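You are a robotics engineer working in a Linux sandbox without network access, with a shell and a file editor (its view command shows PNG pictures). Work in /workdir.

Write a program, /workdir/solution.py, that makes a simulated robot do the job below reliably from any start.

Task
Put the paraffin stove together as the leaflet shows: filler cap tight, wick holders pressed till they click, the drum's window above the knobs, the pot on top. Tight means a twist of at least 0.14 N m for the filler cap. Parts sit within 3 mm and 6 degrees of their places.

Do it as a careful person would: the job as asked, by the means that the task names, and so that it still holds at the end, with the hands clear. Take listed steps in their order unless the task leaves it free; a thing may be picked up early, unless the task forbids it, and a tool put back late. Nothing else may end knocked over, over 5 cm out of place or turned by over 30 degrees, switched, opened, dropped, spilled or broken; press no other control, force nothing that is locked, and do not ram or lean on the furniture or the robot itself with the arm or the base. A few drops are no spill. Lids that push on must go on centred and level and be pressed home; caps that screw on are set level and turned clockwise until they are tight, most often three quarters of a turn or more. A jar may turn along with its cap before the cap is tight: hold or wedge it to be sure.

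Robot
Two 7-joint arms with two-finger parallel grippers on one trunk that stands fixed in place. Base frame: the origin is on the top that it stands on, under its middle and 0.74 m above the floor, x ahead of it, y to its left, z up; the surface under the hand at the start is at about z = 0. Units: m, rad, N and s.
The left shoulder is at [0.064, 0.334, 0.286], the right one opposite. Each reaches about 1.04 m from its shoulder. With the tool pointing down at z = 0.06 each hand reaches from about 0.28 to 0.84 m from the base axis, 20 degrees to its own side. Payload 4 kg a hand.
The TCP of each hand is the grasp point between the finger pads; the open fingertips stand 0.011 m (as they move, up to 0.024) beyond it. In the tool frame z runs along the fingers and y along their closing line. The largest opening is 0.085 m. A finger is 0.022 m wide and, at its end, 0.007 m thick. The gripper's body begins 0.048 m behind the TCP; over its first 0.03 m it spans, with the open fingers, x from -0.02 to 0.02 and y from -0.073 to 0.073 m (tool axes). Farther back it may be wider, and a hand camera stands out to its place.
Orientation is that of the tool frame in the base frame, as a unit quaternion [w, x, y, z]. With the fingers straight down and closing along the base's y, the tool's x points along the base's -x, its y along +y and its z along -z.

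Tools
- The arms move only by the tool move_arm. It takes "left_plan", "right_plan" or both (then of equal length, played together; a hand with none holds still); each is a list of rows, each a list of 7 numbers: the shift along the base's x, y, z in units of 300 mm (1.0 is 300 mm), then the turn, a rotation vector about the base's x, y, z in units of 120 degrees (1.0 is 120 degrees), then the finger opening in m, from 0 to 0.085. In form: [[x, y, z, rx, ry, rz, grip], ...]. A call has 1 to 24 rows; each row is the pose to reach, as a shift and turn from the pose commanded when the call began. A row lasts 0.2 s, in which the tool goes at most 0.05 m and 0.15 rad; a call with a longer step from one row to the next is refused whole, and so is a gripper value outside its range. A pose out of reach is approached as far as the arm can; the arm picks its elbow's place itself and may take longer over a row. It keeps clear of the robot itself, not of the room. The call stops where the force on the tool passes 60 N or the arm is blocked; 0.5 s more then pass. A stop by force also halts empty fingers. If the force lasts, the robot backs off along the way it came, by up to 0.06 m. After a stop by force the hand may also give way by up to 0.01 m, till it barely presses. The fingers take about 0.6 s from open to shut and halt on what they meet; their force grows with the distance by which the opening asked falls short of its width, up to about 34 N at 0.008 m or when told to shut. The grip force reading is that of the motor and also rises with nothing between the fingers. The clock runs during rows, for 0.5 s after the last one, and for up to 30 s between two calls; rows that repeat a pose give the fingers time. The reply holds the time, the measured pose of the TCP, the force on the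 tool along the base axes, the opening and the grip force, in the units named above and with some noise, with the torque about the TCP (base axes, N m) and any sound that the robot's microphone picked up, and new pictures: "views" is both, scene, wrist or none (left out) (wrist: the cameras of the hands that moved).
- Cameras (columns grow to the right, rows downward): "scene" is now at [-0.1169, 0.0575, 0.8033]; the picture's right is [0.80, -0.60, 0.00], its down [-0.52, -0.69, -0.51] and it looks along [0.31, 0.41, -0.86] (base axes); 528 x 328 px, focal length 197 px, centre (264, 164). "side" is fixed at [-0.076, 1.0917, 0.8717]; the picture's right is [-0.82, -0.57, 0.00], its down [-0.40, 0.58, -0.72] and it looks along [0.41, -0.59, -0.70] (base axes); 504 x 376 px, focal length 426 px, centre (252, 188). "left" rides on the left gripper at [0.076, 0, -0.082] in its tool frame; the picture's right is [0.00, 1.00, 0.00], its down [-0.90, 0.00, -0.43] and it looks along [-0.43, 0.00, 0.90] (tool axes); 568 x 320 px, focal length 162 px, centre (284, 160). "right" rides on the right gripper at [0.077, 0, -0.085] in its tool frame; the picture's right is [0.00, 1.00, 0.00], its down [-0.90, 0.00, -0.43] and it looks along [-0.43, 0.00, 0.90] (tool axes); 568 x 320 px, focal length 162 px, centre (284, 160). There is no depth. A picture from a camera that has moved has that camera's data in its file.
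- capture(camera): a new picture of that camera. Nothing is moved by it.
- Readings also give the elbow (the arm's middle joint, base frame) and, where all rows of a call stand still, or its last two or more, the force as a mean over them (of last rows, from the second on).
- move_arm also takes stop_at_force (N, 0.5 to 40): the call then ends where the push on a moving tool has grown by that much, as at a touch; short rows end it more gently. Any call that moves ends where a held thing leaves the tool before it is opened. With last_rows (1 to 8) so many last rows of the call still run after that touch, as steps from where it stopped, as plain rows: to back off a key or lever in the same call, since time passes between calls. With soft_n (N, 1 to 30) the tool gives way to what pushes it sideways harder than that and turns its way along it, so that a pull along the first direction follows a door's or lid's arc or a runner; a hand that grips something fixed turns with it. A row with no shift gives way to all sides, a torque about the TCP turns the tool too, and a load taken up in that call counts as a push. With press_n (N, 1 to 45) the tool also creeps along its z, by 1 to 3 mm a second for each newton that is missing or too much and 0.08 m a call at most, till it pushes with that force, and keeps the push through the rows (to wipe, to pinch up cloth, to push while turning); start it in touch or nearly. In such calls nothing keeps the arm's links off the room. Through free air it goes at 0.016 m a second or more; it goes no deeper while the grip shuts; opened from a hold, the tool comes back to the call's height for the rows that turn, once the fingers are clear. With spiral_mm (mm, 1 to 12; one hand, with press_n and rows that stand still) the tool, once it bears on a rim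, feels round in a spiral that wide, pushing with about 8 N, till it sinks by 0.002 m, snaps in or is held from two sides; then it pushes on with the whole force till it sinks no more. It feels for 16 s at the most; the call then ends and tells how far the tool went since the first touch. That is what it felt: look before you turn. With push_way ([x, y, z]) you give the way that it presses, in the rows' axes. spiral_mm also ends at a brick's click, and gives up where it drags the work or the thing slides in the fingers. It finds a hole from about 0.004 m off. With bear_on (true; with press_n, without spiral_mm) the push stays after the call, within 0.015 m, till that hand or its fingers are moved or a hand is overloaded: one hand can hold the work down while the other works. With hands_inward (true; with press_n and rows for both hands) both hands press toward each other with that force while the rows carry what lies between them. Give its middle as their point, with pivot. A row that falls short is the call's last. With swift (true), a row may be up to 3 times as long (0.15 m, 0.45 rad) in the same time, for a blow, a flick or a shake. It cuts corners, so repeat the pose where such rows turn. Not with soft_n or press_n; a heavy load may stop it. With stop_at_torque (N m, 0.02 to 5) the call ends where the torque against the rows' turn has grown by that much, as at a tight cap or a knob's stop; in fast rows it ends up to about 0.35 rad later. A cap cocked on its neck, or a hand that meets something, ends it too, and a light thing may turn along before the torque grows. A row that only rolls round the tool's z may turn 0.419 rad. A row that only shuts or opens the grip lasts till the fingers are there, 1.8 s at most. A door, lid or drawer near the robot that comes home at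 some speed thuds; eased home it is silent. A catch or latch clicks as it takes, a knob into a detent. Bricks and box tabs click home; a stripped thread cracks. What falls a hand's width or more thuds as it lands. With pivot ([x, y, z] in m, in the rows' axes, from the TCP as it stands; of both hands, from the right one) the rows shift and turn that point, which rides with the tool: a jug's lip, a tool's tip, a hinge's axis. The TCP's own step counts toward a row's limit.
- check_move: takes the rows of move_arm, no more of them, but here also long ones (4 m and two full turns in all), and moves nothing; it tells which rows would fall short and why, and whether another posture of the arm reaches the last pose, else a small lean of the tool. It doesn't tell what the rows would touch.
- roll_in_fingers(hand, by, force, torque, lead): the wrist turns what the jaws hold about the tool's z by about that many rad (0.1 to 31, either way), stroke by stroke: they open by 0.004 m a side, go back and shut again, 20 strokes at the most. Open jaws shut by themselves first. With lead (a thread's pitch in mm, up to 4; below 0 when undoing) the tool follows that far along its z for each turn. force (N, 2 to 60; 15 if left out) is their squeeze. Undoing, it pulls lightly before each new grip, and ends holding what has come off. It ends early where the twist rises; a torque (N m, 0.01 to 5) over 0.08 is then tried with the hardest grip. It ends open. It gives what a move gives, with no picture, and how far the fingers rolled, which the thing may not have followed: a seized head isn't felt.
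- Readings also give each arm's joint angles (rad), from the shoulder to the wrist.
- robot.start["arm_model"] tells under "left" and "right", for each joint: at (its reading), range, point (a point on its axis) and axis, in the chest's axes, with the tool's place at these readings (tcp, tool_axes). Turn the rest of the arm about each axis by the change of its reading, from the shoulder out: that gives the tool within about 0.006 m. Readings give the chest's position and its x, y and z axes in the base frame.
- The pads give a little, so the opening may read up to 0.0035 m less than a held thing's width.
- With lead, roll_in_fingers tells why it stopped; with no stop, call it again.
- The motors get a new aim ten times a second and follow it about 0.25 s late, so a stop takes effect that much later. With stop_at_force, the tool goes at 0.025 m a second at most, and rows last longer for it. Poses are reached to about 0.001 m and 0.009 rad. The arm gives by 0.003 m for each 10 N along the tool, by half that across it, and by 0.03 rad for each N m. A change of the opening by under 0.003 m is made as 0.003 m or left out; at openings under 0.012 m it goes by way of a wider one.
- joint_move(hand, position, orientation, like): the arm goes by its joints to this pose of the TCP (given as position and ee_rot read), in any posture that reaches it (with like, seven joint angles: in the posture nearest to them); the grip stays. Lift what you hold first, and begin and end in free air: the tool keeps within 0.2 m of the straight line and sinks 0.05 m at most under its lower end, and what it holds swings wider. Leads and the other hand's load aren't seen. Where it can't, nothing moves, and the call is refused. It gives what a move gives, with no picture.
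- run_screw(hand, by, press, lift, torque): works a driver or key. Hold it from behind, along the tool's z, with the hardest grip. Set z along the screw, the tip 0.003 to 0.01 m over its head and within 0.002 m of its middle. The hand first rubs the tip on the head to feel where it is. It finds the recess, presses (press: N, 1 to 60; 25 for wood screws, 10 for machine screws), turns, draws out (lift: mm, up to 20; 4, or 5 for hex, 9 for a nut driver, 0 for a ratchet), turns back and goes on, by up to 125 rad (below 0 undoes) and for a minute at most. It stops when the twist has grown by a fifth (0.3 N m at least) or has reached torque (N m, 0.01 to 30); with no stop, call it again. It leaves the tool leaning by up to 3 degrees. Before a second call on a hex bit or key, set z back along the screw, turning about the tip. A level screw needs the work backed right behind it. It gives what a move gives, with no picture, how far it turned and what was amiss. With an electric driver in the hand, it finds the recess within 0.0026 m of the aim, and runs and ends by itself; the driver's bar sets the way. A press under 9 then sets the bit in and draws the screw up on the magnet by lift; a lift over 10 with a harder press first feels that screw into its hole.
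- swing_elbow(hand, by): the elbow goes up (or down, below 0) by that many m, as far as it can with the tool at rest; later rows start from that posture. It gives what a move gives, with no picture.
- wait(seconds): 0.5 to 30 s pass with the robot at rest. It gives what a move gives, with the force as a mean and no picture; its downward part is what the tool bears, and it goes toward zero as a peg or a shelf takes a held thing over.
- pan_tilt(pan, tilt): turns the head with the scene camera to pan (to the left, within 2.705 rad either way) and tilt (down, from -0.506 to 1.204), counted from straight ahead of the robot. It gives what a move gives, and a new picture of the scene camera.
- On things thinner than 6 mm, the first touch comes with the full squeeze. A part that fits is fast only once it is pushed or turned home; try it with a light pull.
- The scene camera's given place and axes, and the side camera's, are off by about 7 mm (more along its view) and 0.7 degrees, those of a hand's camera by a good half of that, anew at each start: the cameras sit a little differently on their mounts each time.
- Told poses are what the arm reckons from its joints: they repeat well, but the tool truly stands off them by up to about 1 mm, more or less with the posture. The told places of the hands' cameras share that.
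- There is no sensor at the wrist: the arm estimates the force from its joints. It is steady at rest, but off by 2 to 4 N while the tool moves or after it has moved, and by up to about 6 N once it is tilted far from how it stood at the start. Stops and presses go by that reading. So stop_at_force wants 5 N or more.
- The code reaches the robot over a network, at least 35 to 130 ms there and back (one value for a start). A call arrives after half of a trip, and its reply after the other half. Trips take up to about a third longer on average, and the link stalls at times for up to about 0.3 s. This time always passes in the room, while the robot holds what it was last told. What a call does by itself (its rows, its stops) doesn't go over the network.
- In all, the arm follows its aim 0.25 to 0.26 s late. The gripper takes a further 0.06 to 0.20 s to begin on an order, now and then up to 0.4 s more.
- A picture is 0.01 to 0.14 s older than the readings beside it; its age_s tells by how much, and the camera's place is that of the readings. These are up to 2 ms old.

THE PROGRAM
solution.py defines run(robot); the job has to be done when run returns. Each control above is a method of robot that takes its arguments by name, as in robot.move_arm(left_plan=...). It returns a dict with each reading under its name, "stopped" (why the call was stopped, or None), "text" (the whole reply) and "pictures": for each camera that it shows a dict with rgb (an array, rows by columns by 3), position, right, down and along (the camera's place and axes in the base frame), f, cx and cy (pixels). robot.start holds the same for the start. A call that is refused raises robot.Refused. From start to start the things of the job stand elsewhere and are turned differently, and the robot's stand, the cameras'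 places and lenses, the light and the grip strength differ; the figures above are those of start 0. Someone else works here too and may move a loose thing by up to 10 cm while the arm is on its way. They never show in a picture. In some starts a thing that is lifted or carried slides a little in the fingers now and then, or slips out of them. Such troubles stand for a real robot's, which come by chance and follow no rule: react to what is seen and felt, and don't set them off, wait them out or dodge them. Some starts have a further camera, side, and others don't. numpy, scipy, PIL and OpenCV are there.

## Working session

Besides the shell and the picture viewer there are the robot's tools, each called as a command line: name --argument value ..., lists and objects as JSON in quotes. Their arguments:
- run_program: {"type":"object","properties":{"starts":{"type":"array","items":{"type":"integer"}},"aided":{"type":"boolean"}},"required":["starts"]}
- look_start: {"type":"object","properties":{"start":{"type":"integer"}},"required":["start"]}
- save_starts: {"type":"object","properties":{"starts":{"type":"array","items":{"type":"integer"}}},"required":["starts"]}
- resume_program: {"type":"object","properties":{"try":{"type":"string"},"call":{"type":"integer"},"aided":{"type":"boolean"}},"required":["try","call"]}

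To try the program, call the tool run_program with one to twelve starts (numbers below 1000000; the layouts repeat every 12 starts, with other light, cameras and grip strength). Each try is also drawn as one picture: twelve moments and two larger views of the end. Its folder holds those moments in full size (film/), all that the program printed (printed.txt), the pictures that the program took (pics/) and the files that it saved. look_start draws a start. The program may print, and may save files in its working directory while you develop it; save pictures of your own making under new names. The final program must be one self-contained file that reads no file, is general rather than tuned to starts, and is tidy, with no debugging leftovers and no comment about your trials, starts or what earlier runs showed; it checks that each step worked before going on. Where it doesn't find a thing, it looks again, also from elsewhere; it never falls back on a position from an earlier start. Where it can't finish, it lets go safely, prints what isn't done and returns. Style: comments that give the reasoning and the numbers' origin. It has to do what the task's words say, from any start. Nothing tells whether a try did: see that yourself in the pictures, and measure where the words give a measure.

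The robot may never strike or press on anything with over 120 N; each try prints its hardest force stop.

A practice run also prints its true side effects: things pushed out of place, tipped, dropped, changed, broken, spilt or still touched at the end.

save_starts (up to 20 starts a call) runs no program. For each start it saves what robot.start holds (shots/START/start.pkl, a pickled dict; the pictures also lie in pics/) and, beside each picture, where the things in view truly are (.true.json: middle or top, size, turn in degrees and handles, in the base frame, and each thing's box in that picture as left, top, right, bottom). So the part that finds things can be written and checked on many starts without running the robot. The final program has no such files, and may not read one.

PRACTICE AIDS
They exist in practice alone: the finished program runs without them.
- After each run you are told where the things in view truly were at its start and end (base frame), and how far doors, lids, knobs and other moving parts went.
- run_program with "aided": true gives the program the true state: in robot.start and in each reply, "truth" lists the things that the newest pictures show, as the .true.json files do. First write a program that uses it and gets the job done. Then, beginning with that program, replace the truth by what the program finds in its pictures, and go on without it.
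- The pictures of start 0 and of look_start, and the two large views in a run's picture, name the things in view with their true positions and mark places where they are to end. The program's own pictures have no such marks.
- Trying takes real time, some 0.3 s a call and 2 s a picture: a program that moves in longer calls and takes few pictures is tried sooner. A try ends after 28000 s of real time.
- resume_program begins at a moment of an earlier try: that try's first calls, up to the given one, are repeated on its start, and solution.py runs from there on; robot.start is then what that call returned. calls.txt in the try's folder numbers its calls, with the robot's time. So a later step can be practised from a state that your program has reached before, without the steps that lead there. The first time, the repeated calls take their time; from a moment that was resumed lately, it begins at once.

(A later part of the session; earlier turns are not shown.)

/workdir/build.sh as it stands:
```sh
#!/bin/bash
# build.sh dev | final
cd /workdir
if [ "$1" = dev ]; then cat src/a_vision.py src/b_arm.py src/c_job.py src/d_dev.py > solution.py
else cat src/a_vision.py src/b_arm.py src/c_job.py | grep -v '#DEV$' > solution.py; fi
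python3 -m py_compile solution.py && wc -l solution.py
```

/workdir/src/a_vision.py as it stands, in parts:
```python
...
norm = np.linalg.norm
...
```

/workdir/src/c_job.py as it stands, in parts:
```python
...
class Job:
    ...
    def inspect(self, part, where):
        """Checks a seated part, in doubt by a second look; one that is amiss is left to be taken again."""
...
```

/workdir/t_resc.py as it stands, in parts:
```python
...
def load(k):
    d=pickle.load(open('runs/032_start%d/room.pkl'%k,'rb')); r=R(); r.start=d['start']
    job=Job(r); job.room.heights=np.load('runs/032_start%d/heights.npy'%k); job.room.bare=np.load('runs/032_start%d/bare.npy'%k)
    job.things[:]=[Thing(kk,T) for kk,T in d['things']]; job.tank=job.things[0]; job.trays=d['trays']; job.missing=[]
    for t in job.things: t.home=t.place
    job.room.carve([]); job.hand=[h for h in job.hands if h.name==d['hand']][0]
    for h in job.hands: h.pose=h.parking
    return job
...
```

run_program --starts '[1,3,7,8,9,10,16,19]' --aided true

```text
start 1: the program ran to its end; ended at 573 s after 322 calls; force stops 0; side effects: none; picture: runs/038_start1/film.png
truly, at the start (base frame, m): stove tank middle [0.307, 0.464, 0.039], turned -95.0 degrees; flame cap middle [0.301, 0.219, 0.034], turned -89.0 degrees; flame cap middle [0.302, 0.149, 0.034], turned -89.0 degrees; flame cap middle [0.303, 0.079, 0.034], turned -89.0 degrees; stove drum middle [0.392, 0.842, 0.061], turned -33.0 degrees; pot grate middle [0.268, 0.723, 0.017], turned -83.0 degrees; stone dizi pot middle [0.403, 0.108, 0.06], turned -89.0 degrees; wick holder middle [0.226, 0.218, 0.024], turned -89.0 degrees; wick holder middle [0.227, 0.148, 0.024], turned -89.0 degrees; wick holder middle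 [0.228, 0.078, 0.024], turned -89.0 degrees; filler cap middle [0.264, 0.021, 0.017], turned -89.0 degrees; stove leaflet middle [0.66, 0.4, 0.133], turned -91.0 degrees; right stove tray middle [0.358, 0.126, 0.007], turned -89.0 degrees; left stove tray middle [0.351, 0.785, 0.007], turned -83.0 degrees; yellow t-shirt middle [0.201, -0.159, 0.033], its own corners (two of the hem, then the upper outer ends) [[0.137, -0.154, 0.001], [0.175, -0.164, 0.001], [0.226, -0.252, 0.001], [0.151, -0.08, 0.001]], the middle of its top edge [0.298, -0.175, 0.002], 22% lying open
truly, at the end (base frame, m): stove tank middle [0.305, 0.464, 0.039], turned -95.0 degrees; flame cap middle [0.295, 0.466, 0.083], turned -35.0 degrees; flame cap middle [0.3, 0.529, 0.083], turned -17.0 degrees; flame cap middle [0.353, 0.493, 0.083], turned -15.0 degrees; stove drum middle [0.316, 0.496, 0.105], turned -97.0 degrees; pot grate middle [0.317, 0.496, 0.162], turned -95.0 degrees; stone dizi pot middle [0.314, 0.496, 0.227], turned -25.0 degrees; wick holder middle [0.295, 0.466, 0.068], turned -47.0 degrees; wick holder middle [0.353, 0.492, 0.068], turned -67.0 degrees; wick holder middle [0.301, 0.53, 0.068], turned -3.0 degrees; filler cap middle [0.304, 0.37, 0.073], turned 159.0 degrees; left stove tray middle [0.351, 0.785, 0.007], turned -83.0 degrees; folded red t-shirt middle [0.151, -0.54, 0.01], turned -91.0 degrees
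The stove is together.

start 3: the program ran to its end; ended at 559 s after 323 calls; force stops 0; side effects: none; picture: runs/038_start3/film.png
truly, at the start (base frame, m): stove tank middle [0.351, 0.467, 0.039], turned -80.0 degrees; flame cap middle [0.318, 0.224, 0.034], turned -94.0 degrees; flame cap middle [0.314, 0.154, 0.034], turned -94.0 degrees; flame cap middle [0.309, 0.085, 0.034], turned -94.0 degrees; stove drum middle [0.427, 0.841, 0.061], turned -45.0 degrees; pot grate middle [0.28, 0.751, 0.017], turned -95.0 degrees; stone dizi pot middle [0.411, 0.106, 0.06], turned -94.0 degrees; wick holder middle [0.243, 0.229, 0.024], turned -94.0 degrees; wick holder middle [0.239, 0.159, 0.024], turned -94.0 degrees; wick holder middle [0.234, 0.089, 0.024], turned -94.0 degrees; filler cap middle [0.266, 0.03, 0.017], turned -94.0 degrees; stove leaflet middle [0.679, 0.406, 0.133], turned -92.0 degrees; right stove tray middle [0.367, 0.128, 0.007], turned -94.0 degrees; left stove tray middle [0.374, 0.794, 0.007], turned -95.0 degrees; yellow t-shirt middle [0.201, -0.159, 0.033], its own corners (two of the hem, then the upper outer ends) [[0.137, -0.154, 0.001], [0.175, -0.164, 0.001], [0.226, -0.252, 0.001], [0.151, -0.08, 0.001]], the middle of its top edge [0.298, -0.175, 0.002], 22% lying open
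truly, at the end (base frame, m): stove tank middle [0.351, 0.467, 0.039], turned -80.0 degrees; flame cap middle [0.329, 0.529, 0.083], turned -33.0 degrees; flame cap middle [0.341, 0.466, 0.083], turned -33.0 degrees; flame cap middle [0.389, 0.508, 0.083], turned -23.0 degrees; stove drum middle [0.354, 0.502, 0.105], turned -80.0 degrees; pot grate middle [0.354, 0.502, 0.162], turned -140.0 degrees; stone dizi pot middle [0.354, 0.501, 0.227], turned -33.0 degrees; wick holder middle [0.34, 0.466, 0.068], turned -174.0 degrees; wick holder middle [0.389, 0.508, 0.068], turned -43.0 degrees; wick holder middle [0.328, 0.529, 0.068], turned 7.0 degrees; filler cap middle [0.375, 0.377, 0.073], turned 147.0 degrees; left stove tray middle [0.374, 0.794, 0.007], turned -95.0 degrees; folded red t-shirt middle [0.151, -0.54, 0.01], turned -91.0 degrees
The stove is together.

start 7: the program ran to its end; ended at 632 s after 349 calls; force stops 0; side effects: none; picture: runs/038_start7/film.png
truly, at the start (base frame, m): stove tank middle [0.242, 0.008, 0.039], turned -63.0 degrees; flame cap middle [0.269, -0.23, 0.034], turned -94.0 degrees; flame cap middle [0.264, -0.3, 0.034], turned -94.0 degrees; flame cap middle [0.259, -0.369, 0.034], turned -94.0 degrees; stove drum middle [0.351, 0.409, 0.061], turned -36.0 degrees; pot grate middle [0.221, 0.295, 0.017], turned -86.0 degrees; stone dizi pot middle [0.361, -0.349, 0.06], turned -94.0 degrees; wick holder middle [0.194, -0.225, 0.024], turned -94.0 degrees; wick holder middle [0.189, -0.294, 0.024], turned -94.0 degrees; wick holder middle [0.184, -0.364, 0.024], turned -94.0 degrees; filler cap middle [0.215, -0.424, 0.017], turned -94.0 degrees; stove leaflet middle [0.624, -0.072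, 0.133], turned -90.0 degrees; right stove tray middle [0.317, -0.327, 0.007], turned -94.0 degrees; yellow t-shirt middle [0.151, -0.609, 0.033], its own corners (two of the hem, then the upper outer ends) [[0.087, -0.604, 0.001], [0.125, -0.614, 0.001], [0.176, -0.702, 0.001], [0.101, -0.53, 0.001]], the middle of its top edge [0.248, -0.625, 0.002], 22% lying open
truly, at the end (base frame, m): stove tank middle [0.243, 0.008, 0.039], turned -63.0 degrees; flame cap middle [0.202, 0.06, 0.083], turned -86.0 degrees; flame cap middle [0.266, 0.058, 0.083], turned -77.0 degrees; flame cap middle [0.232, 0.005, 0.083], turned -86.0 degrees; stove drum middle [0.234, 0.041, 0.105], turned -62.0 degrees; pot grate middle [0.234, 0.041, 0.162], turned -123.0 degrees; stone dizi pot middle [0.234, 0.04, 0.227], turned -26.0 degrees; wick holder middle [0.267, 0.058, 0.068], turned -97.0 degrees; wick holder middle [0.203, 0.061, 0.068], turned -103.0 degrees; wick holder middle [0.232, 0.004, 0.068], turned 133.0 degrees; filler cap middle [0.292, -0.071, 0.073], turned 174.0 degrees; yellow t-shirt middle [0.151, -0.609, 0.033], its own corners (two of the hem, then the upper outer ends) [[0.087, -0.604, 0.001], [0.125, -0.614, 0.001], [0.176, -0.702, 0.001], [0.101, -0.53, 0.001]], the middle of its top edge [0.248, -0.625, 0.002], 22% lying open
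The stove is together.

start 8: the program ran to its end; ended at 591 s after 328 calls; force stops 0; side effects: none; picture: runs/038_start8/film.png
truly, at the start (base frame, m): stove tank middle [0.359, 0.449, 0.039], turned -83.0 degrees; flame cap middle [0.309, 0.223, 0.034], turned -96.0 degrees; flame cap middle [0.302, 0.154, 0.034], turned -96.0 degrees; flame cap middle [0.295, 0.084, 0.034], turned -96.0 degrees; stove drum middle [0.403, 0.867, 0.061], turned -28.0 degrees; pot grate middle [0.291, 0.737, 0.017], turned -78.0 degrees; stone dizi pot middle [0.397, 0.102, 0.06], turned -96.0 degrees; wick holder middle [0.234, 0.23, 0.024], turned -96.0 degrees; wick holder middle [0.227, 0.161, 0.024], turned -96.0 degrees; wick holder middle [0.22, 0.091, 0.024], turned -96.0 degrees; filler cap middle [0.25, 0.031, 0.017], turned -96.0 degrees; right stove tray middle [0.354, 0.125, 0.007], turned -96.0 degrees; yellow t-shirt middle [0.202, -0.159, 0.033], its own corners (two of the hem, then the upper outer ends) [[0.137, -0.154, 0.001], [0.175, -0.163, 0.001], [0.226, -0.252, 0.001], [0.152, -0.08, 0.001]], the middle of its top edge [0.298, -0.175, 0.002], 22% lying open; left stove tray middle [0.368, 0.806, 0.007], turned -78.0 degrees; stove leaflet middle [0.673, 0.355, 0.133], turned -89.0 degrees
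truly, at the end (base frame, m): stove tank middle [0.359, 0.449, 0.039], turned -83.0 degrees; flame cap middle [0.348, 0.448, 0.083], turned -49.0 degrees; flame cap middle [0.34, 0.512, 0.083], turned -18.0 degrees; flame cap middle [0.399, 0.487, 0.083], turned -25.0 degrees; stove drum middle [0.362, 0.483, 0.105], turned -84.0 degrees; pot grate middle [0.363, 0.483, 0.162], turned -83.0 degrees; stone dizi pot middle [0.361, 0.482, 0.227], turned -38.0 degrees; wick holder middle [0.348, 0.448, 0.068], turned -7.0 degrees; wick holder middle [0.399, 0.487, 0.068], turned -55.0 degrees; wick holder middle [0.339, 0.512, 0.068], turned 17.0 degrees; filler cap middle [0.378, 0.358, 0.073], turned 147.0 degrees; left stove tray middle [0.368, 0.806, 0.007], turned -78.0 degrees; folded red t-shirt middle [0.151, -0.54, 0.01], turned -91.0 degrees
The stove is together.

start 9: the program ran to its end; ended at 598 s after 354 calls; force stops 0; side effects: none; picture: runs/038_start9/film.png
truly, at the start (base frame, m): stove tank middle [0.342, 0.458, 0.039], turned -86.0 degrees; flame cap middle [0.31, 0.228, 0.034], turned -93.0 degrees; flame cap middle [0.306, 0.158, 0.034], turned -93.0 degrees; flame cap middle [0.302, 0.089, 0.034], turned -93.0 degrees; stove drum middle [0.407, 0.821, 0.061], turned -41.0 degrees; pot grate middle [0.267, 0.72, 0.017], turned -91.0 degrees; stone dizi pot middle [0.404, 0.111, 0.06], turned -93.0 degrees; wick holder middle [0.235, 0.232, 0.024], turned -93.0 degrees; wick holder middle [0.231, 0.162, 0.024], turned -93.0 degrees; wick holder middle [0.228, 0.092, 0.024], turned -93.0 degrees; filler cap middle [0.259, 0.033, 0.017], turned -93.0 degrees; right stove tray middle [0.36, 0.132, 0.007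], turned -93.0 degrees; yellow t-shirt middle [0.201, -0.159, 0.033], its own corners (two of the hem, then the upper outer ends) [[0.137, -0.154, 0.001], [0.175, -0.164, 0.001], [0.226, -0.252, 0.001], [0.151, -0.08, 0.001]], the middle of its top edge [0.298, -0.175, 0.002], 22% lying open; stove leaflet middle [0.676, 0.413, 0.133], turned -93.0 degrees
truly, at the end (base frame, m): stove tank middle [0.342, 0.457, 0.039], turned -86.0 degrees; flame cap middle [0.33, 0.456, 0.083], turned -49.0 degrees; flame cap middle [0.325, 0.521, 0.083], turned -19.0 degrees; flame cap middle [0.384, 0.493, 0.083], turned -18.0 degrees; stove drum middle [0.348, 0.491, 0.105], turned -86.0 degrees; pot grate middle [0.349, 0.492, 0.162], turned -146.0 degrees; stone dizi pot middle [0.348, 0.492, 0.227], turned -26.0 degrees; wick holder middle [0.331, 0.458, 0.068], turned -46.0 degrees; wick holder middle [0.384, 0.494, 0.068], turned -48.0 degrees; wick holder middle [0.326, 0.522, 0.068], turned 2.0 degrees; filler cap middle [0.356, 0.365, 0.073], turned 152.0 degrees; left stove tray middle [0.358, 0.769, 0.007], turned -91.0 degrees; folded red t-shirt middle [0.151, -0.54, 0.01], turned -91.0 degrees
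The stove is together.

start 10: the program ran to its end; ended at 623 s after 363 calls; force stops 0; side effects: none; picture: runs/038_start10/film.png
truly, at the start (base frame, m): stove tank middle [0.241, 0.466, 0.039], turned -94.0 degrees; flame cap middle [0.254, 0.218, 0.034], turned -89.0 degrees; flame cap middle [0.255, 0.149, 0.034], turned -89.0 degrees; flame cap middle [0.256, 0.079, 0.034], turned -89.0 degrees; stove drum middle [0.357, 0.849, 0.061], turned -47.0 degrees; pot grate middle [0.208, 0.762, 0.017], turned -97.0 degrees; stone dizi pot middle [0.356, 0.108, 0.06], turned -89.0 degrees; wick holder middle [0.179, 0.217, 0.024], turned -89.0 degrees; wick holder middle [0.18, 0.148, 0.024], turned -89.0 degrees; wick holder middle [0.181, 0.078, 0.024], turned -89.0 degrees; filler cap middle [0.217, 0.021, 0.017], turned -89.0 degrees; right stove tray middle [0.31, 0.126, 0.007], turned -89.0 degrees; stove leaflet middle [0.632, 0.4, 0.133], turned -92.0 degrees; yellow t-shirt middle [0.151, -0.159, 0.033], its own corners (two of the hem, then the upper outer ends) [[0.087, -0.154, 0.001], [0.125, -0.164, 0.001], [0.176, -0.252, 0.001], [0.101, -0.08, 0.001]], the middle of its top edge [0.248, -0.175, 0.002], 22% lying open; left stove tray middle [0.304, 0.802, 0.007], turned -97.0 degrees
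truly, at the end (base frame, m): stove tank middle [0.241, 0.466, 0.039], turned -94.0 degrees; flame cap middle [0.23, 0.468, 0.083], turned -23.0 degrees; flame cap middle [0.235, 0.531, 0.083], turned 7.0 degrees; flame cap middle [0.287, 0.496, 0.083], turned -3.0 degrees; stove drum middle [0.252, 0.498, 0.105], turned -95.0 degrees; pot grate middle [0.253, 0.498, 0.162], turned -154.0 degrees; stone dizi pot middle [0.252, 0.498, 0.227], turned -13.0 degrees; wick holder middle [0.23, 0.467, 0.068], turned -14.0 degrees; wick holder middle [0.234, 0.531, 0.068], turned 27.0 degrees; wick holder middle [0.287, 0.495, 0.068], turned 30.0 degrees; filler cap middle [0.241, 0.372, 0.073], turned 167.0 degrees; left stove tray middle [0.304, 0.802, 0.007], turned -97.0 degrees; folded red t-shirt middle [0.101, -0.54, 0.01], turned -91.0 degrees
The stove is together.

start 16: the program ran to its end; ended at 721 s after 390 calls; force stops 0; side effects: none; picture: runs/038_start16/film.png
truly, at the start (base frame, m): stove tank middle [0.51, 0.004, 0.039], turned 169.0 degrees; flame cap middle [0.294, 0.035, 0.034], turned -179.0 degrees; flame cap middle [0.224, 0.034, 0.034], turned -179.0 degrees; flame cap middle [0.155, 0.032, 0.034], turned -179.0 degrees; stove drum middle [0.884, -0.12, 0.061], turned -143.0 degrees; pot grate middle [0.814, 0.038, 0.017], turned 167.0 degrees; stone dizi pot middle [0.185, -0.067, 0.06], turned -179.0 degrees; wick holder middle [0.293, 0.11, 0.024], turned -179.0 degrees; wick holder middle [0.223, 0.108, 0.024], turned -179.0 degrees; wick holder middle [0.153, 0.107, 0.024], turned -179.0 degrees; filler cap middle [0.096, 0.071, 0.017], turned -179.0 degrees; stove leaflet middle [0.41, -0.328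, 0.133], turned -180.0 degrees; right stove tray middle [0.202, -0.022, 0.007], turned -179.0 degrees
truly, at the end (base frame, m): stove tank middle [0.51, 0.004, 0.039], turned 169.0 degrees; flame cap middle [0.534, -0.045, 0.083], turned 151.0 degrees; flame cap middle [0.576, 0.003, 0.083], turned 151.0 degrees; flame cap middle [0.514, 0.015, 0.083], turned 141.0 degrees; stove drum middle [0.542, -0.009, 0.105], turned 169.0 degrees; pot grate middle [0.542, -0.008, 0.162], turned 169.0 degrees; stone dizi pot middle [0.542, -0.008, 0.227], turned 141.0 degrees; wick holder middle [0.534, -0.046, 0.068], turned -160.0 degrees; wick holder middle [0.576, 0.003, 0.068], turned 162.0 degrees; wick holder middle [0.513, 0.015, 0.068], turned -170.0 degrees; filler cap middle [0.417, 0.014, 0.073], turned 31.0 degrees
The stove is together.

start 19: the program ran to its end; ended at 664 s after 379 calls; force stops 0; side effects: none; picture: runs/038_start19/film.png
truly, at the start (base frame, m): stove tank middle [0.242, 0.008, 0.039], turned -63.0 degrees; flame cap middle [0.269, -0.23, 0.034], turned -94.0 degrees; flame cap middle [0.264, -0.3, 0.034], turned -94.0 degrees; flame cap middle [0.259, -0.369, 0.034], turned -94.0 degrees; stove drum middle [0.351, 0.409, 0.061], turned -36.0 degrees; pot grate middle [0.221, 0.295, 0.017], turned -86.0 degrees; stone dizi pot middle [0.361, -0.349, 0.06], turned -94.0 degrees; wick holder middle [0.194, -0.225, 0.024], turned -94.0 degrees; wick holder middle [0.189, -0.294, 0.024], turned -94.0 degrees; wick holder middle [0.184, -0.364, 0.024], turned -94.0 degrees; filler cap middle [0.215, -0.424, 0.017], turned -94.0 degrees; stove leaflet middle [0.624, -0.072, 0.133], turned -90.0 degrees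; right stove tray middle [0.317, -0.327, 0.007], turned -94.0 degrees
truly, at the end (base frame, m): stove tank middle [0.243, 0.008, 0.039], turned -63.0 degrees; flame cap middle [0.203, 0.06, 0.083], turned -87.0 degrees; flame cap middle [0.266, 0.057, 0.083], turned -77.0 degrees; flame cap middle [0.232, 0.004, 0.083], turned -96.0 degrees; stove drum middle [0.235, 0.041, 0.105], turned -63.0 degrees; pot grate middle [0.235, 0.041, 0.162], turned -123.0 degrees; stone dizi pot middle [0.235, 0.041, 0.227], turned -26.0 degrees; wick holder middle [0.267, 0.058, 0.068], turned -97.0 degrees; wick holder middle [0.203, 0.061, 0.068], turned -87.0 degrees; wick holder middle [0.232, 0.004, 0.068], turned 133.0 degrees; filler cap middle [0.292, -0.071, 0.073], turned 173.0 degrees; yellow t-shirt middle [0.151, -0.609, 0.033], its own corners (two of the hem, then the upper outer ends) [[0.087, -0.604, 0.001], [0.125, -0.614, 0.001], [0.176, -0.702, 0.001], [0.101, -0.53, 0.001]], the middle of its top edge [0.248, -0.625, 0.002], 22% lying open
The stove is together.
```

```bash
cd /workdir && cat > t_end.py <<'E'
import sys,glob,pickle,numpy as np
np.set_printoptions(suppress=True,precision=1,linewidth=200)
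for r in sys.argv[1:]:
    fs=sorted(glob.glob(r+'/o/*inspect.pkl'))
    if not fs: continue
    T=pickle.load(open(fs[-1],'rb'))['truth']
    d={x['name'].split()[-1]:x for x in T}
    if not all(k in d for k in('tank','drum','grate','pot')): print(r,'missing',list(d)); continue
    y=np.radians(d['tank']['yaw']); R=np.array([[np.cos(y),-np.sin(y)],[np.sin(y),np.cos(y)]])
    hs=[np.array(x['centre'][:2]) for x in T if x['name'].endswith('holder') and x['centre'][2]>0.06]
    c=np.array(d['tank']['centre'][:2])+R@[-0.0335,0.0066]
    e={k:1000*(np.array(d[k]['centre'][:2])-c) for k in('drum','grate','pot')}
    n=np.linalg.norm
    print(r[5:],'holders',1000*(np.mean(hs,0)-c) if len(hs)==3 else '', 'drum',e['drum'],'grate',e['grate'],'pot',e['pot'],'| %.1f %.1f %.1f | g-d %.1f p-g %.1f'%(n(e['drum']),n(e['grate']),n(e['pot']),n(e['grate']-e['drum']),n(e['pot']-e['grate'])), 'yaw',d['drum']['yaw']-d['tank']['yaw'])
print(d['tank'])
E
python3 t_end.py runs/036_* runs/037_* runs/038_*; grep -E "hold |track tank|down|inspect" runs/038_start1/log.txt | grep -v pic | sed -E 's/ +/ /g; s/\[ /[/g' | tail -24 | cut -c1-150
```

```text
036_start11 holders [0.9 0.3] drum [ 0.5 -1.1] grate [ 0.5 -0.1] pot [-1.5 -0.1] | 1.2 0.5 1.5 | g-d 1.0 p-g 2.0 yaw -3.0
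036_start15 holders [ 1.  -0.1] drum [ 1.3 -0.1] grate [ 2.3 -0.1] pot [ 2.3 -0.1] | 1.3 2.3 2.3 | g-d 1.0 p-g 0.0 yaw 0.0
036_start63 holders [ 0.7 -0.1] drum [ 1.3 -0.1] grate [ 1.3 -0.1] pot [ 0.3 -0.1] | 1.3 1.3 0.3 | g-d 0.0 p-g 1.0 yaw 0.0
036_start77 holders [ 0.6 -0.9] drum [ 2.2 -0.2] grate [ 3.2 -0.2] pot [ 1.2 -0.2] | 2.2 3.2 1.3 | g-d 1.0 p-g 2.0 yaw 0.0
036_start79 holders [0.3 0.2] drum [1.3 0.2] grate [1.3 1.2] pot [1.3 0.2] | 1.3 1.8 1.3 | g-d 1.0 p-g 1.0 yaw 0.0
036_start82 holders [ 1.1 -1.3] drum [2.1 0. ] grate [3.1 0. ] pot [ 2.1 -1. ] | 2.1 3.1 2.3 | g-d 1.0 p-g 1.4 yaw -1.0
036_start83 holders [ 0.8 -0.4] drum [ 1.1 -0.1] grate [ 1.1 -0.1] pot [0.1 0.9] | 1.1 1.1 0.9 | g-d 0.0 p-g 1.4 yaw -2.0
036_start86 holders [ 1.1 -0.4] drum [ 1.4 -0.4] grate [ 0.4 -0.4] pot [ 0.4 -1.4] | 1.5 0.6 1.4 | g-d 1.0 p-g 1.0 yaw 0.0
037_start0 holders  drum [ 1.6 -0.4] grate [ 1.6 -0.4] pot [ 1.6 -0.4] | 1.6 1.6 1.6 | g-d 0.0 p-g 0.0 yaw 0.0
037_start1 holders  drum [ 0.5 -1.8] grate [ 1.5 -1.8] pot [-0.5 -1.8] | 1.9 2.3 1.9 | g-d 1.0 p-g 2.0 yaw -1.0
037_start2 holders  drum [ 0.4 -1.4] grate [ 0.4 -1.4] pot [-0.6 -2.4] | 1.4 1.4 2.5 | g-d 0.0 p-g 1.4 yaw 1.0
037_start4 holders  drum [-0.6 -0.1] grate [-0.6  0.9] pot [-0.6 -0.1] | 0.6 1.1 0.6 | g-d 1.0 p-g 1.0 yaw 1.0
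037_start5 holders  drum [ 1.2 -1.2] grate [ 2.2 -1.2] pot [ 2.2 -2.2] | 1.8 2.6 3.2 | g-d 1.0 p-g 1.0 yaw 4.0
037_start6 holders  drum [ 1.9 -0.1] grate [ 1.9 -0.1] pot [ 0.9 -0.1] | 1.9 1.9 0.9 | g-d 0.0 p-g 1.0 yaw -1.0
038_start1 holders [ 1.8 -0.8] drum [ 1.5 -0.8] grate [ 2.5 -0.8] pot [-0.5 -0.8] | 1.7 2.6 0.9 | g-d 1.0 p-g 3.0 yaw -2.0
038_start10 holders [ 0.4 -1.3] drum [ 2.1 -1. ] grate [ 3.1 -1. ] pot [ 2.1 -1. ] | 2.3 3.2 2.3 | g-d 1.0 p-g 1.0 yaw -1.0
038_start16 holders [-0.6 -0.5] drum [ 0.4 -0.1] grate [0.4 0.9] pot [0.4 0.9] | 0.4 0.9 0.9 | g-d 1.0 p-g 0.0 yaw 0.0
038_start19 holders [0.3 0.2] drum [1.3 0.2] grate [1.3 0.2] pot [1.3 0.2] | 1.3 1.3 1.3 | g-d 0.0 p-g 0.0 yaw 0.0
038_start3 holders [ 0.7 -0.1] drum [2.3 0.9] grate [2.3 0.9] pot [ 2.3 -0.1] | 2.5 2.5 2.3 | g-d 0.0 p-g 1.0 yaw 0.0
038_start7 holders [0.3 0.2] drum [0.3 0.2] grate [0.3 0.2] pot [ 0.3 -0.8] | 0.4 0.4 0.9 | g-d 0.0 p-g 1.0 yaw 1.0
038_start8 holders [ 0.5 -0.7] drum [ 0.5 -0.1] grate [ 1.5 -0.1] pot [-0.5 -1.1] | 0.5 1.5 1.2 | g-d 1.0 p-g 2.2 yaw -1.0
038_start9 holders [0.8 0.5] drum [1.8 0.1] grate [2.8 1.1] pot [1.8 1.1] | 1.8 3.0 2.1 | g-d 1.4 p-g 1.0 yaw 0.0
{'name': 'stove tank', 'centre': [0.342, 0.457, 0.039], 'size': [0.25, 0.191, 0.078], 'yaw': -86.0, 'tilt': 0, 'foot_top_z': [0.0, 0.078]}
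~ 455.6 c250 track tank [0.316 0.496 0. ] moved [0.2 0.2] 0.73 T[0.7 0.2 -0. ] yaw -1.3
~ 455.6 c250 inspect flame cap [-0.6 1.2] turn 0.0 0.8 T[-0.3 0.5 -0.8]
~ 489.4 c267 hold [0.56, 0.86] [1.5 0.3 0. ] [-0.6 0.3 -0. ] T[1.3 0.4 0.6] yaw -0.3 tilt 1 L[-0.3 -67.7 51. ]
~ 489.4 c267 track tank [0.317 0.496 0. ] moved [0.9 0. ] 0.7 T[1.4 0.3 -0. ] yaw -1.7
~ 494.9 c271 hold [0.97, 0.79] [0. 0. 0.] [-0. 0. 0.] T[1.5 0.4 0.9] yaw 0.2 L[-0.6 -67.7 51.4]
~ 494.9 c271 track tank [0.317 0.496 0. ] moved [0. 0.] 0.61 T[1.4 0.3 -0. ] yaw -1.7
~ 497.3 c272 down drum left 0.8 off [0.2 0.5]
 507.9 c277 track tank [0.315 0.494 0. ] moved [-1.9 -1.9] 0.63 T[-0.2 -1.8 -0. ] yaw -1.1
~ 507.9 c278 track tank [0.315 0.495 0. ] moved [-0.3 0.2] 0.67 T[-0.4 -1.6 -0. ] yaw -1.0
~ 507.9 c278 inspect drum [-0.3 0.5] turn 1.6 0.8 T[-0.8 -1.2 0. ] yaw -0.6
~ 530.5 c291 hold [0.4, 0.66, 0.74] [-0.1 -1.3 0.8] [0.3 -0.4 0.8] T[-1.4 1.4 -0.1] yaw -0.8 L[0.7 0.6 16.2]
 530.5 c291 track tank [0.315 0.497 0. ] moved [0.9 2.2] 0.5 T[0.3 0.6 -0. ] yaw -1.3
~ 534.3 c295 hold [0.88, 0.77] [-0. -0. 0.] [0. 0. -0.] T[-0.6 0.9 -0.2] yaw -1.3 L[0.2 -0.1 16.1]
~ 534.3 c295 track tank [0.315 0.497 0. ] moved [0. 0.] 0.65 T[0.3 0.6 -0. ] yaw -1.3
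~ 536.7 c296 down grate left 0.1 off [0.1 -0.2]
~ 539.3 c299 track tank [0.315 0.497 0. ] moved [-0.2 -0.1] 0.73 T[0.1 0.5 -0. ] yaw -1.3
~ 539.3 c299 inspect grate [0.1 0.1] turn 0.0 0.82 T[-1.1 0.7 0. ] yaw -1.4
~ 562.2 c313 hold [0.6, 0.79, 0.79] [0.9 -0.2 -0. ] [-0.9 0.3 0. ] T[-0.9 0.8 -0.7] L[0.3 0.3 38.9]
~ 562.2 c313 track tank [0.315 0.496 0. ] moved [-0.2 -0.2] 0.72 T[-0.1 0.3 -0. ] yaw -1.3
~ 565.8 c317 hold [0.91, 0.79] [0. -0. 0.] [0. 0. 0.] T[-0.4 1. -0.1] L[-0.3 0.2 39.5]
~ 565.8 c317 track tank [0.315 0.496 0. ] moved [0.1 -0.3] 0.7 T[0.2 0. -0. ] yaw -1.1
~ 567.6 c318 down pot left 0.4 off [-0.2 1.1]
~ 570.1 c321 track tank [0.315 0.496 0. ] moved [-0.2 -0.2] 0.79 T[-0.1 -0.2 -0. ] yaw -1.3
~ 570.1 c321 inspect pot [-0.9 -1.2] turn 0.0 0.83 T[0.3 1. -0. ]
```

```bash
cd /workdir && cat > t_end2.py <<'E'
import sys,glob,pickle,numpy as np
np.set_printoptions(suppress=True,precision=2,linewidth=200)
E={k:[] for k in('drum','grate','pot')}; off=[]
for r in sys.argv[1:]:
    fs=sorted(glob.glob(r+'/o/*inspect.pkl'))
    if len(fs)<10: continue
    T=pickle.load(open(fs[-1],'rb'))['truth']
    d={x['name'].split()[-1]:x for x in T}
    hs=[np.array(x['centre'][:2]) for x in T if x['name'].endswith('holder') and x['centre'][2]>0.06]
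    if not all(k in d for k in('tank','drum','grate','pot')) or len(hs)<3 or d['pot']['centre'][2]<0.2: continue
    c=np.mean(hs,0)
    y=np.radians(d['tank']['yaw']); R=np.array([[np.cos(y),-np.sin(y)],[np.sin(y),np.cos(y)]])
    off.append(1000*R.T@(c-d['tank']['centre'][:2]))
    last={}
    for f in sorted(glob.glob(r+'/o/*_tank.pkl'))[-14:]:
        p=pickle.load(open(f,'rb'))
        for k,P,par,_ in p['things']:
            if par=='hand': last[k]=p['base']
    for k in E:
        if k in last:
            e=1000*(np.array(d[k]['centre'][:2])-c); B=last[k][:2,:2]
            g=1000*(np.array(d[k]['centre'][:2])-d[{'drum':'drum','grate':'drum','pot':'grate'}[k]]['centre'][:2])
            E[k].append(np.r_[e,B.T@e,R.T@e,B.T@g])
print(len(off),np.mean(off,0),np.std(off,0))
for k in E:
    a=np.array(E[k]); print(k,len(a),'mean base,tool,tank,rel-tool',a.mean(0),'sd',a.std(0),'max',np.sort(np.linalg.norm(a[:,:2],axis=1))[-5:], np.sort(np.linalg.norm(a[:,6:],axis=1))[-5:])
E
python3 t_end2.py runs/02* runs/03*
```

```text
54 [-33.04   7.4 ] [0.37 0.32]
drum 53 mean base,tool,tank,rel-tool [ 0.38  0.3   0.44 -0.29 -0.17  0.09  0.    0.  ] sd [0.62 0.75 0.65 0.68 0.69 0.81 0.   0.  ] max [1.7  1.8  1.94 1.94 2.  ] [0. 0. 0. 0. 0.]
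grate 54 mean base,tool,tank,rel-tool [ 0.69  0.44  0.83  0.01 -0.32  0.34  0.34  0.06] sd [0.75 0.85 0.88 0.67 0.74 1.08 0.5  0.57] max [2.4  2.54 2.69 2.75 3.07] [1.37 1.39 1.41 1.41 1.41]
pot 54 mean base,tool,tank,rel-tool [ 0.06  0.22  0.06 -0.1  -0.   -0.1  -0.67  0.  ] sd [0.89 0.92 0.97 0.85 0.81 1.   0.75 0.7 ] max [2.03 2.33 2.33 2.36 2.85] [2.24 2.24 2.24 2.24 3.  ]
```

```bash
cd /workdir && for f in $(grep -l "slipped out" runs/0*/log.txt); do r=$(dirname $f); grep -q "SPILL\|DROP" $f && continue; grep -q "def spill\|x_drop\|DROP" $r/solution.py && continue; echo "== $r"; grep -B4 "slipped out" $f | grep -E "move|TROUBLE" | sed -E 's/ +/ /g; s/\[ /[/g; s/ q \[.*//' | cut -c1-130; done | head -60
```

```text
== runs/020_start11
~ 151.0 c77 move l [0.185 -0.198 0.039] err [0. 0.1 -0.2] F [-0.1, -1.1, 0.1] gap 0.0319
 152.6 c78 move l [0.185 -0.198 0.104] err [-0.3 0.5 0.5] F [-0.4, -0.3, -1.0] gap 0.0016
 152.6 c79 TROUBLE the wick holder slipped out of the fingers T[0.9 2.6 -6. ]
== runs/020_start15
~ 562.8 c323 move l [0.411 0.105 0.1 ] err [-0.1 -0.4 0.3] F [-0.8, 1.2, -1.0] gap 0.0536
 564.4 c324 move l [0.411 0.106 0.165] err [0.1 1. -0.2] F [0.7, 1.3, -0.1] gap 0.0172
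 564.4 c325 TROUBLE the pot slipped out of the fingers T[19. 32.1 -6. ]
== runs/036_start77
~ 476.3 c263 move l [0.47 0.758 0.111] err [0.2 -0.1 0.3] F [0.2, 0.5, -0.3] gap 0.0029
 477.8 c264 move l [0.469 0.759 0.176] err [-0.6 0.3 0.6] F [-1.2, 0.8, -1.1] gap 0.0
 477.8 c265 TROUBLE the drum slipped out of the fingers T[-10.7 4. -6. ] yaw -1.6
== runs/036_start83
~ 351.7 c180 move r [0.187 -0.197 0.038] err [0.2 0.2 -0.1] F [0.4, 0.5, 0.5] gap 0.0307
 353.6 c181 move r [0.187 -0.198 0.104] err [-0.1 -0.3 0.5] F [-0.8, 0.8, -0.8] gap 0.0149
 353.6 c182 TROUBLE the wick holder slipped out of the fingers T[-1.4 -5.2 -6. ]
```

```bash
cd /workdir && cat x_drop2.py | cut -c1-200; ./build.sh dev && cat x_drop2.py >> solution.py
```

```text
import random
SPILL = {"filler cap": 1, "wick holder": 2, "flame cap": 2, "pot": 1}
def spill(job, part):
    hand = job.hand
    a = rad(random.uniform(75, 100))
    base = hand.pose
    goals = np.array([pose(base[:3, 3]) @ pose(turn=a * radial(w)) @ pose(turn=turn_of(base)) for w in rad(np.arange(0, 360, 30) + random.uniform(0, 30))])
    for dz in (-0.02, 0, 0.02, 0.04, 0.06):
        c = job.room.cost(hand, raised(goals, dz), 0.06, 0.05) + np.random.uniform(0, 3, len(goals))
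        if c.min() < 8: break
    g = raised(goals[c.argmin()], dz)
    log("SPILL", part.kind, round(np.degrees(a)), dz, round(c.min(), 1))
    job.room.go(hand, raised(g, 0.05))
    hand.move(line(hand.pose, g), stop_at_force=12)
    held, hand.held = hand.held, None
    hand.grip(OPEN); hand.rise(0.07); hand.held = held
    hand.grip(0)
_take = Job.take
def take(job, part, where):
    _take(job, part, where)
    if SPILL.get(part.kind, 0) > 0:
        SPILL[part.kind] -= 1
        spill(job, part)
Job.take = take
2061 solution.py
```

run_program --starts '[79,3,11]' --aided true

```text
start 79: the program crashed; ended at 1593 s after 682 calls; force stops 0; side effects: none; picture: runs/039_start79/film.png
truly, at the start (base frame, m): stove tank middle [0.242, 0.008, 0.039], turned -63.0 degrees; flame cap middle [0.269, -0.23, 0.034], turned -94.0 degrees; flame cap middle [0.264, -0.3, 0.034], turned -94.0 degrees; flame cap middle [0.259, -0.369, 0.034], turned -94.0 degrees; stove drum middle [0.351, 0.409, 0.061], turned -36.0 degrees; pot grate middle [0.221, 0.295, 0.017], turned -86.0 degrees; stone dizi pot middle [0.361, -0.349, 0.06], turned -94.0 degrees; wick holder middle [0.194, -0.225, 0.024], turned -94.0 degrees; wick holder middle [0.189, -0.294, 0.024], turned -94.0 degrees; wick holder middle [0.184, -0.364, 0.024], turned -94.0 degrees; filler cap middle [0.215, -0.424, 0.017], turned -94.0 degrees; stove leaflet middle [0.624, -0.072, 0.133], turned -90.0 degrees; right stove tray middle [0.317, -0.327, 0.007], turned -94.0 degrees; yellow t-shirt middle [0.151, -0.609, 0.033], its own corners (two of the hem, then the upper outer ends) [[0.087, -0.604, 0.001], [0.125, -0.614, 0.001], [0.176, -0.702, 0.001], [0.101, -0.53,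 0.001]], the middle of its top edge [0.248, -0.625, 0.002], 22% lying open
truly, at the end (base frame, m): stove tank middle [0.242, 0.008, 0.039], turned -63.0 degrees; flame cap middle [0.203, 0.061, 0.083], turned -131.0 degrees; flame cap middle [0.299, -0.328, 0.027], turned -46.0 degrees; flame cap middle [0.267, 0.058, 0.083], turned -57.0 degrees; stove drum middle [0.351, 0.409, 0.061], turned -36.0 degrees; pot grate middle [0.221, 0.295, 0.017], turned -86.0 degrees; stone dizi pot middle [0.361, -0.349, 0.06], turned -94.0 degrees; wick holder middle [0.203, 0.061, 0.068], turned -108.0 degrees; wick holder middle [0.232, 0.004, 0.068], turned 48.0 degrees; wick holder middle [0.267, 0.058, 0.068], turned -92.0 degrees; filler cap middle [0.291, -0.071, 0.073], turned -133.0 degrees; left stove tray middle [0.307, 0.353, 0.007], turned -86.0 degrees; yellow t-shirt middle [0.151, -0.609, 0.033], its own corners (two of the hem, then the upper outer ends) [[0.087, -0.604, 0.001], [0.125, -0.614, 0.001], [0.176, -0.702, 0.001], [0.101, -0.53, 0.001]], the middle of its top edge [0.248, -0.625, 0.002], 22% lying open; right stove tray middle [0.317, -0.327, 0.007], turned -94.0 degrees; stove leaflet middle [0.624, -0.072, 0.133], turned -90.0 degrees
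Trying again: the filler cap slipped out of the fingers.
Trying again: the filler cap had fallen and has been set down anew.
Trying again: the filler cap had fallen and has been set down anew.
Trying again: the wick holder slipped out of the fingers.
Trying again: the wick holder slipped out of the fingers.
Trying again: the wick holder had fallen and has been set down anew.
Trying again: the wick holder had fallen and has been set down anew.
Trying again: the wick holder had fallen and has been set down anew.
Trying again: the wick holder had fallen and has been set down anew.
Trying again: the flame cap slipped out of the fingers.
Trying again: the flame cap slipped out of the fingers.
Trying again: the flame cap had fallen and has been set down anew.
Traceback (most recent call last):
  File "solution.py", line 1689, in take
    _, hand, grasp, refuge = self.approach(part, planner)
                             ~~~~~~~~~~~~~^^^^^^^^^^^^^^^
  File "solution.py", line 1624, in approach
    raise Blocked(f"neither hand can get at the {part.kind}")
<run_path>.Blocked: neither hand can get at the flame cap

During handling of the above exception, another exception occurred:

Traceback (most recent call last):
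  File "solution.py", line 1993, in run
    job.mount(kind, where)
    ~~~~~~~~~^^^^^^^^^^^^^
  File "solution.py", line 1959, in mount
    self.take(part, where)
    ~~~~~~~~~^^^^^^^^^^^^^
  File "solution.py", line 2082, in take
    _take(job, part, where)
    ~~~~~^^^^^^^^^^^^^^^^^^
  File "solution.py", line 1692, in take
    self.make_room(part, where)
    ~~~~~~~~~~~~~~^^^^^^^^^^^^^
  File "solution.py", line 1715, in make_room
    self.take(other, where, aside=True)
    ~~~~~~~~~^^^^^^^^^^^^^^^^^^^^^^^^^^
TypeError: take() got an unexpected keyword argument 'aside'

start 3: the program ran to its end; ended at 2693 s after 1127 calls; force stops 0; side effects: none; picture: runs/039_start3/film.png
truly, at the start (base frame, m): stove tank middle [0.351, 0.467, 0.039], turned -80.0 degrees; flame cap middle [0.318, 0.224, 0.034], turned -94.0 degrees; flame cap middle [0.314, 0.154, 0.034], turned -94.0 degrees; flame cap middle [0.309, 0.085, 0.034], turned -94.0 degrees; stove drum middle [0.427, 0.841, 0.061], turned -45.0 degrees; pot grate middle [0.28, 0.751, 0.017], turned -95.0 degrees; stone dizi pot middle [0.411, 0.106, 0.06], turned -94.0 degrees; wick holder middle [0.243, 0.229, 0.024], turned -94.0 degrees; wick holder middle [0.239, 0.159, 0.024], turned -94.0 degrees; wick holder middle [0.234, 0.089, 0.024], turned -94.0 degrees; filler cap middle [0.266, 0.03, 0.017], turned -94.0 degrees; stove leaflet middle [0.679, 0.406, 0.133], turned -92.0 degrees; right stove tray middle [0.367, 0.128, 0.007], turned -94.0 degrees; left stove tray middle [0.374, 0.794, 0.007], turned -95.0 degrees; yellow t-shirt middle [0.201, -0.159, 0.033], its own corners (two of the hem, then the upper outer ends) [[0.137, -0.154, 0.001], [0.175, -0.164, 0.001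], [0.226, -0.252, 0.001], [0.151, -0.08, 0.001]], the middle of its top edge [0.298, -0.175, 0.002], 22% lying open
truly, at the end (base frame, m): stove tank middle [0.351, 0.467, 0.039], turned -80.0 degrees; flame cap middle [0.341, 0.465, 0.083], turned -35.0 degrees; flame cap middle [0.39, 0.507, 0.083], turned -33.0 degrees; flame cap middle [0.329, 0.528, 0.083], turned 21.0 degrees; stove drum middle [0.353, 0.502, 0.105], turned -80.0 degrees; pot grate middle [0.353, 0.501, 0.162], turned -140.0 degrees; stone dizi pot middle [0.536, 0.244, 0.042], turned -20.0 degrees; wick holder middle [0.389, 0.508, 0.068], turned -63.0 degrees; wick holder middle [0.34, 0.466, 0.068], turned -71.0 degrees; wick holder middle [0.328, 0.529, 0.068], turned 117.0 degrees; filler cap middle [0.375, 0.377, 0.073], turned -75.0 degrees; left stove tray middle [0.374, 0.794, 0.007], turned -95.0 degrees; folded red t-shirt middle [0.151, -0.54, 0.01], turned -91.0 degrees
Trying again: the filler cap slipped out of the fingers.
Trying again: the filler cap had fallen and has been set down anew.
Trying again: the wick holder slipped out of the fingers.
Trying again: the wick holder slipped out of the fingers.
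Trying again: the wick holder had fallen and has been set down anew.
Trying again: the wick holder had fallen and has been set down anew.
Trying again: the fingers shut to 0.0000 m, which is not the wick holder's width.
Trying again: the flame cap slipped out of the fingers.
Trying again: the flame cap slipped out of the fingers.
Trying again: the flame cap had fallen and has been set down anew.
Trying again: the flame cap had fallen and has been set down anew.
Trying again: the flame cap had fallen and has been set down anew.
Trying again: the pot slipped out of the fingers.
Trying again: neither hand can get at the pot.
Trying again: neither hand can get at the pot.
Trying again: neither hand can get at the pot.
Trying again: neither hand can get at the pot.
Trying again: the fingers shut to 0.0000 m, which is not the pot's width.
Trying again: neither hand can get at the pot.
Trying again: neither hand can get at the pot.
Trying again: neither hand can get at the pot.
Trying again: neither hand can get at the pot.
Trying again: neither hand can get at the pot.
Trying again: neither hand can get at the pot.
Stopped: the pot could not be put in place. Not done: pot

start 11: the program crashed; ended at 393 s after 139 calls; force stops 0; side effects: none; picture: runs/039_start11/film.png
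truly, at the start (base frame, m): stove tank middle [0.261, 0.121, 0.039], turned -82.0 degrees; flame cap middle [0.264, -0.136, 0.034], turned -96.0 degrees; flame cap middle [0.257, -0.205, 0.034], turned -96.0 degrees; flame cap middle [0.25, -0.274, 0.034], turned -96.0 degrees; stove drum middle [0.412, 0.484, 0.061], turned -46.0 degrees; pot grate middle [0.265, 0.395, 0.017], turned -96.0 degrees; stone dizi pot middle [0.352, -0.256, 0.06], turned -96.0 degrees; wick holder middle [0.189, -0.128, 0.024], turned -96.0 degrees; wick holder middle [0.182, -0.198, 0.024], turned -96.0 degrees; wick holder middle [0.175, -0.267, 0.024], turned -96.0 degrees; filler cap middle [0.205, -0.328, 0.017], turned -96.0 degrees; stove leaflet middle [0.614, 0.05, 0.133], turned -90.0 degrees; right stove tray middle [0.309, -0.233, 0.007], turned -96.0 degrees
truly, at the end (base frame, m): stove tank middle [0.261, 0.121, 0.039], turned -82.0 degrees; flame cap middle [0.263, -0.136, 0.034], turned -96.0 degrees; flame cap middle [0.257, -0.205, 0.034], turned -96.0 degrees; flame cap middle [0.25, -0.274, 0.034], turned -96.0 degrees; stove drum middle [0.412, 0.484, 0.061], turned -46.0 degrees; pot grate middle [0.265, 0.395, 0.017], turned -96.0 degrees; stone dizi pot middle [0.352, -0.256, 0.06], turned -96.0 degrees; wick holder middle [0.189, -0.128, 0.024], turned -96.0 degrees; wick holder middle [0.182, -0.198, 0.024], turned -96.0 degrees; wick holder middle [0.175, -0.267, 0.024], turned -95.0 degrees; filler cap middle [0.172, -0.3, 0.022], turned 102.0 degrees; right stove tray middle [0.309, -0.233, 0.007], turned -96.0 degrees; yellow t-shirt middle [0.151, -0.509, 0.033], its own corners (two of the hem, then the upper outer ends) [[0.087, -0.504,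 0.001], [0.125, -0.514, 0.001], [0.176, -0.602, 0.001], [0.101, -0.43, 0.001]], the middle of its top edge [0.248, -0.525, 0.002], 22% lying open; folded red t-shirt middle [0.101, -0.89, 0.01], turned -91.0 degrees
Trying again: the filler cap slipped out of the fingers.
Traceback (most recent call last):
  File "solution.py", line 1689, in take
    _, hand, grasp, refuge = self.approach(part, planner)
                             ~~~~~~~~~~~~~^^^^^^^^^^^^^^^
  File "solution.py", line 1624, in approach
    raise Blocked(f"neither hand can get at the {part.kind}")
<run_path>.Blocked: neither hand can get at the filler cap

During handling of the above exception, another exception occurred:

Traceback (most recent call last):
  File "solution.py", line 1993, in run
    job.mount(kind, where)
    ~~~~~~~~~^^^^^^^^^^^^^
  File "solution.py", line 1959, in mount
    self.take(part, where)
    ~~~~~~~~~^^^^^^^^^^^^^
  File "solution.py", line 2082, in take
    _take(job, part, where)
    ~~~~~^^^^^^^^^^^^^^^^^^
  File "solution.py", line 1692, in take
    self.make_room(part, where)
    ~~~~~~~~~~~~~~^^^^^^^^^^^^^
  File "solution.py", line 1715, in make_room
    self.take(other, where, aside=True)
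    ~~~~~~~~~^^^^^^^^^^^^^^^^^^^^^^^^^^
TypeError: take() got an unexpected keyword argument 'aside'
```

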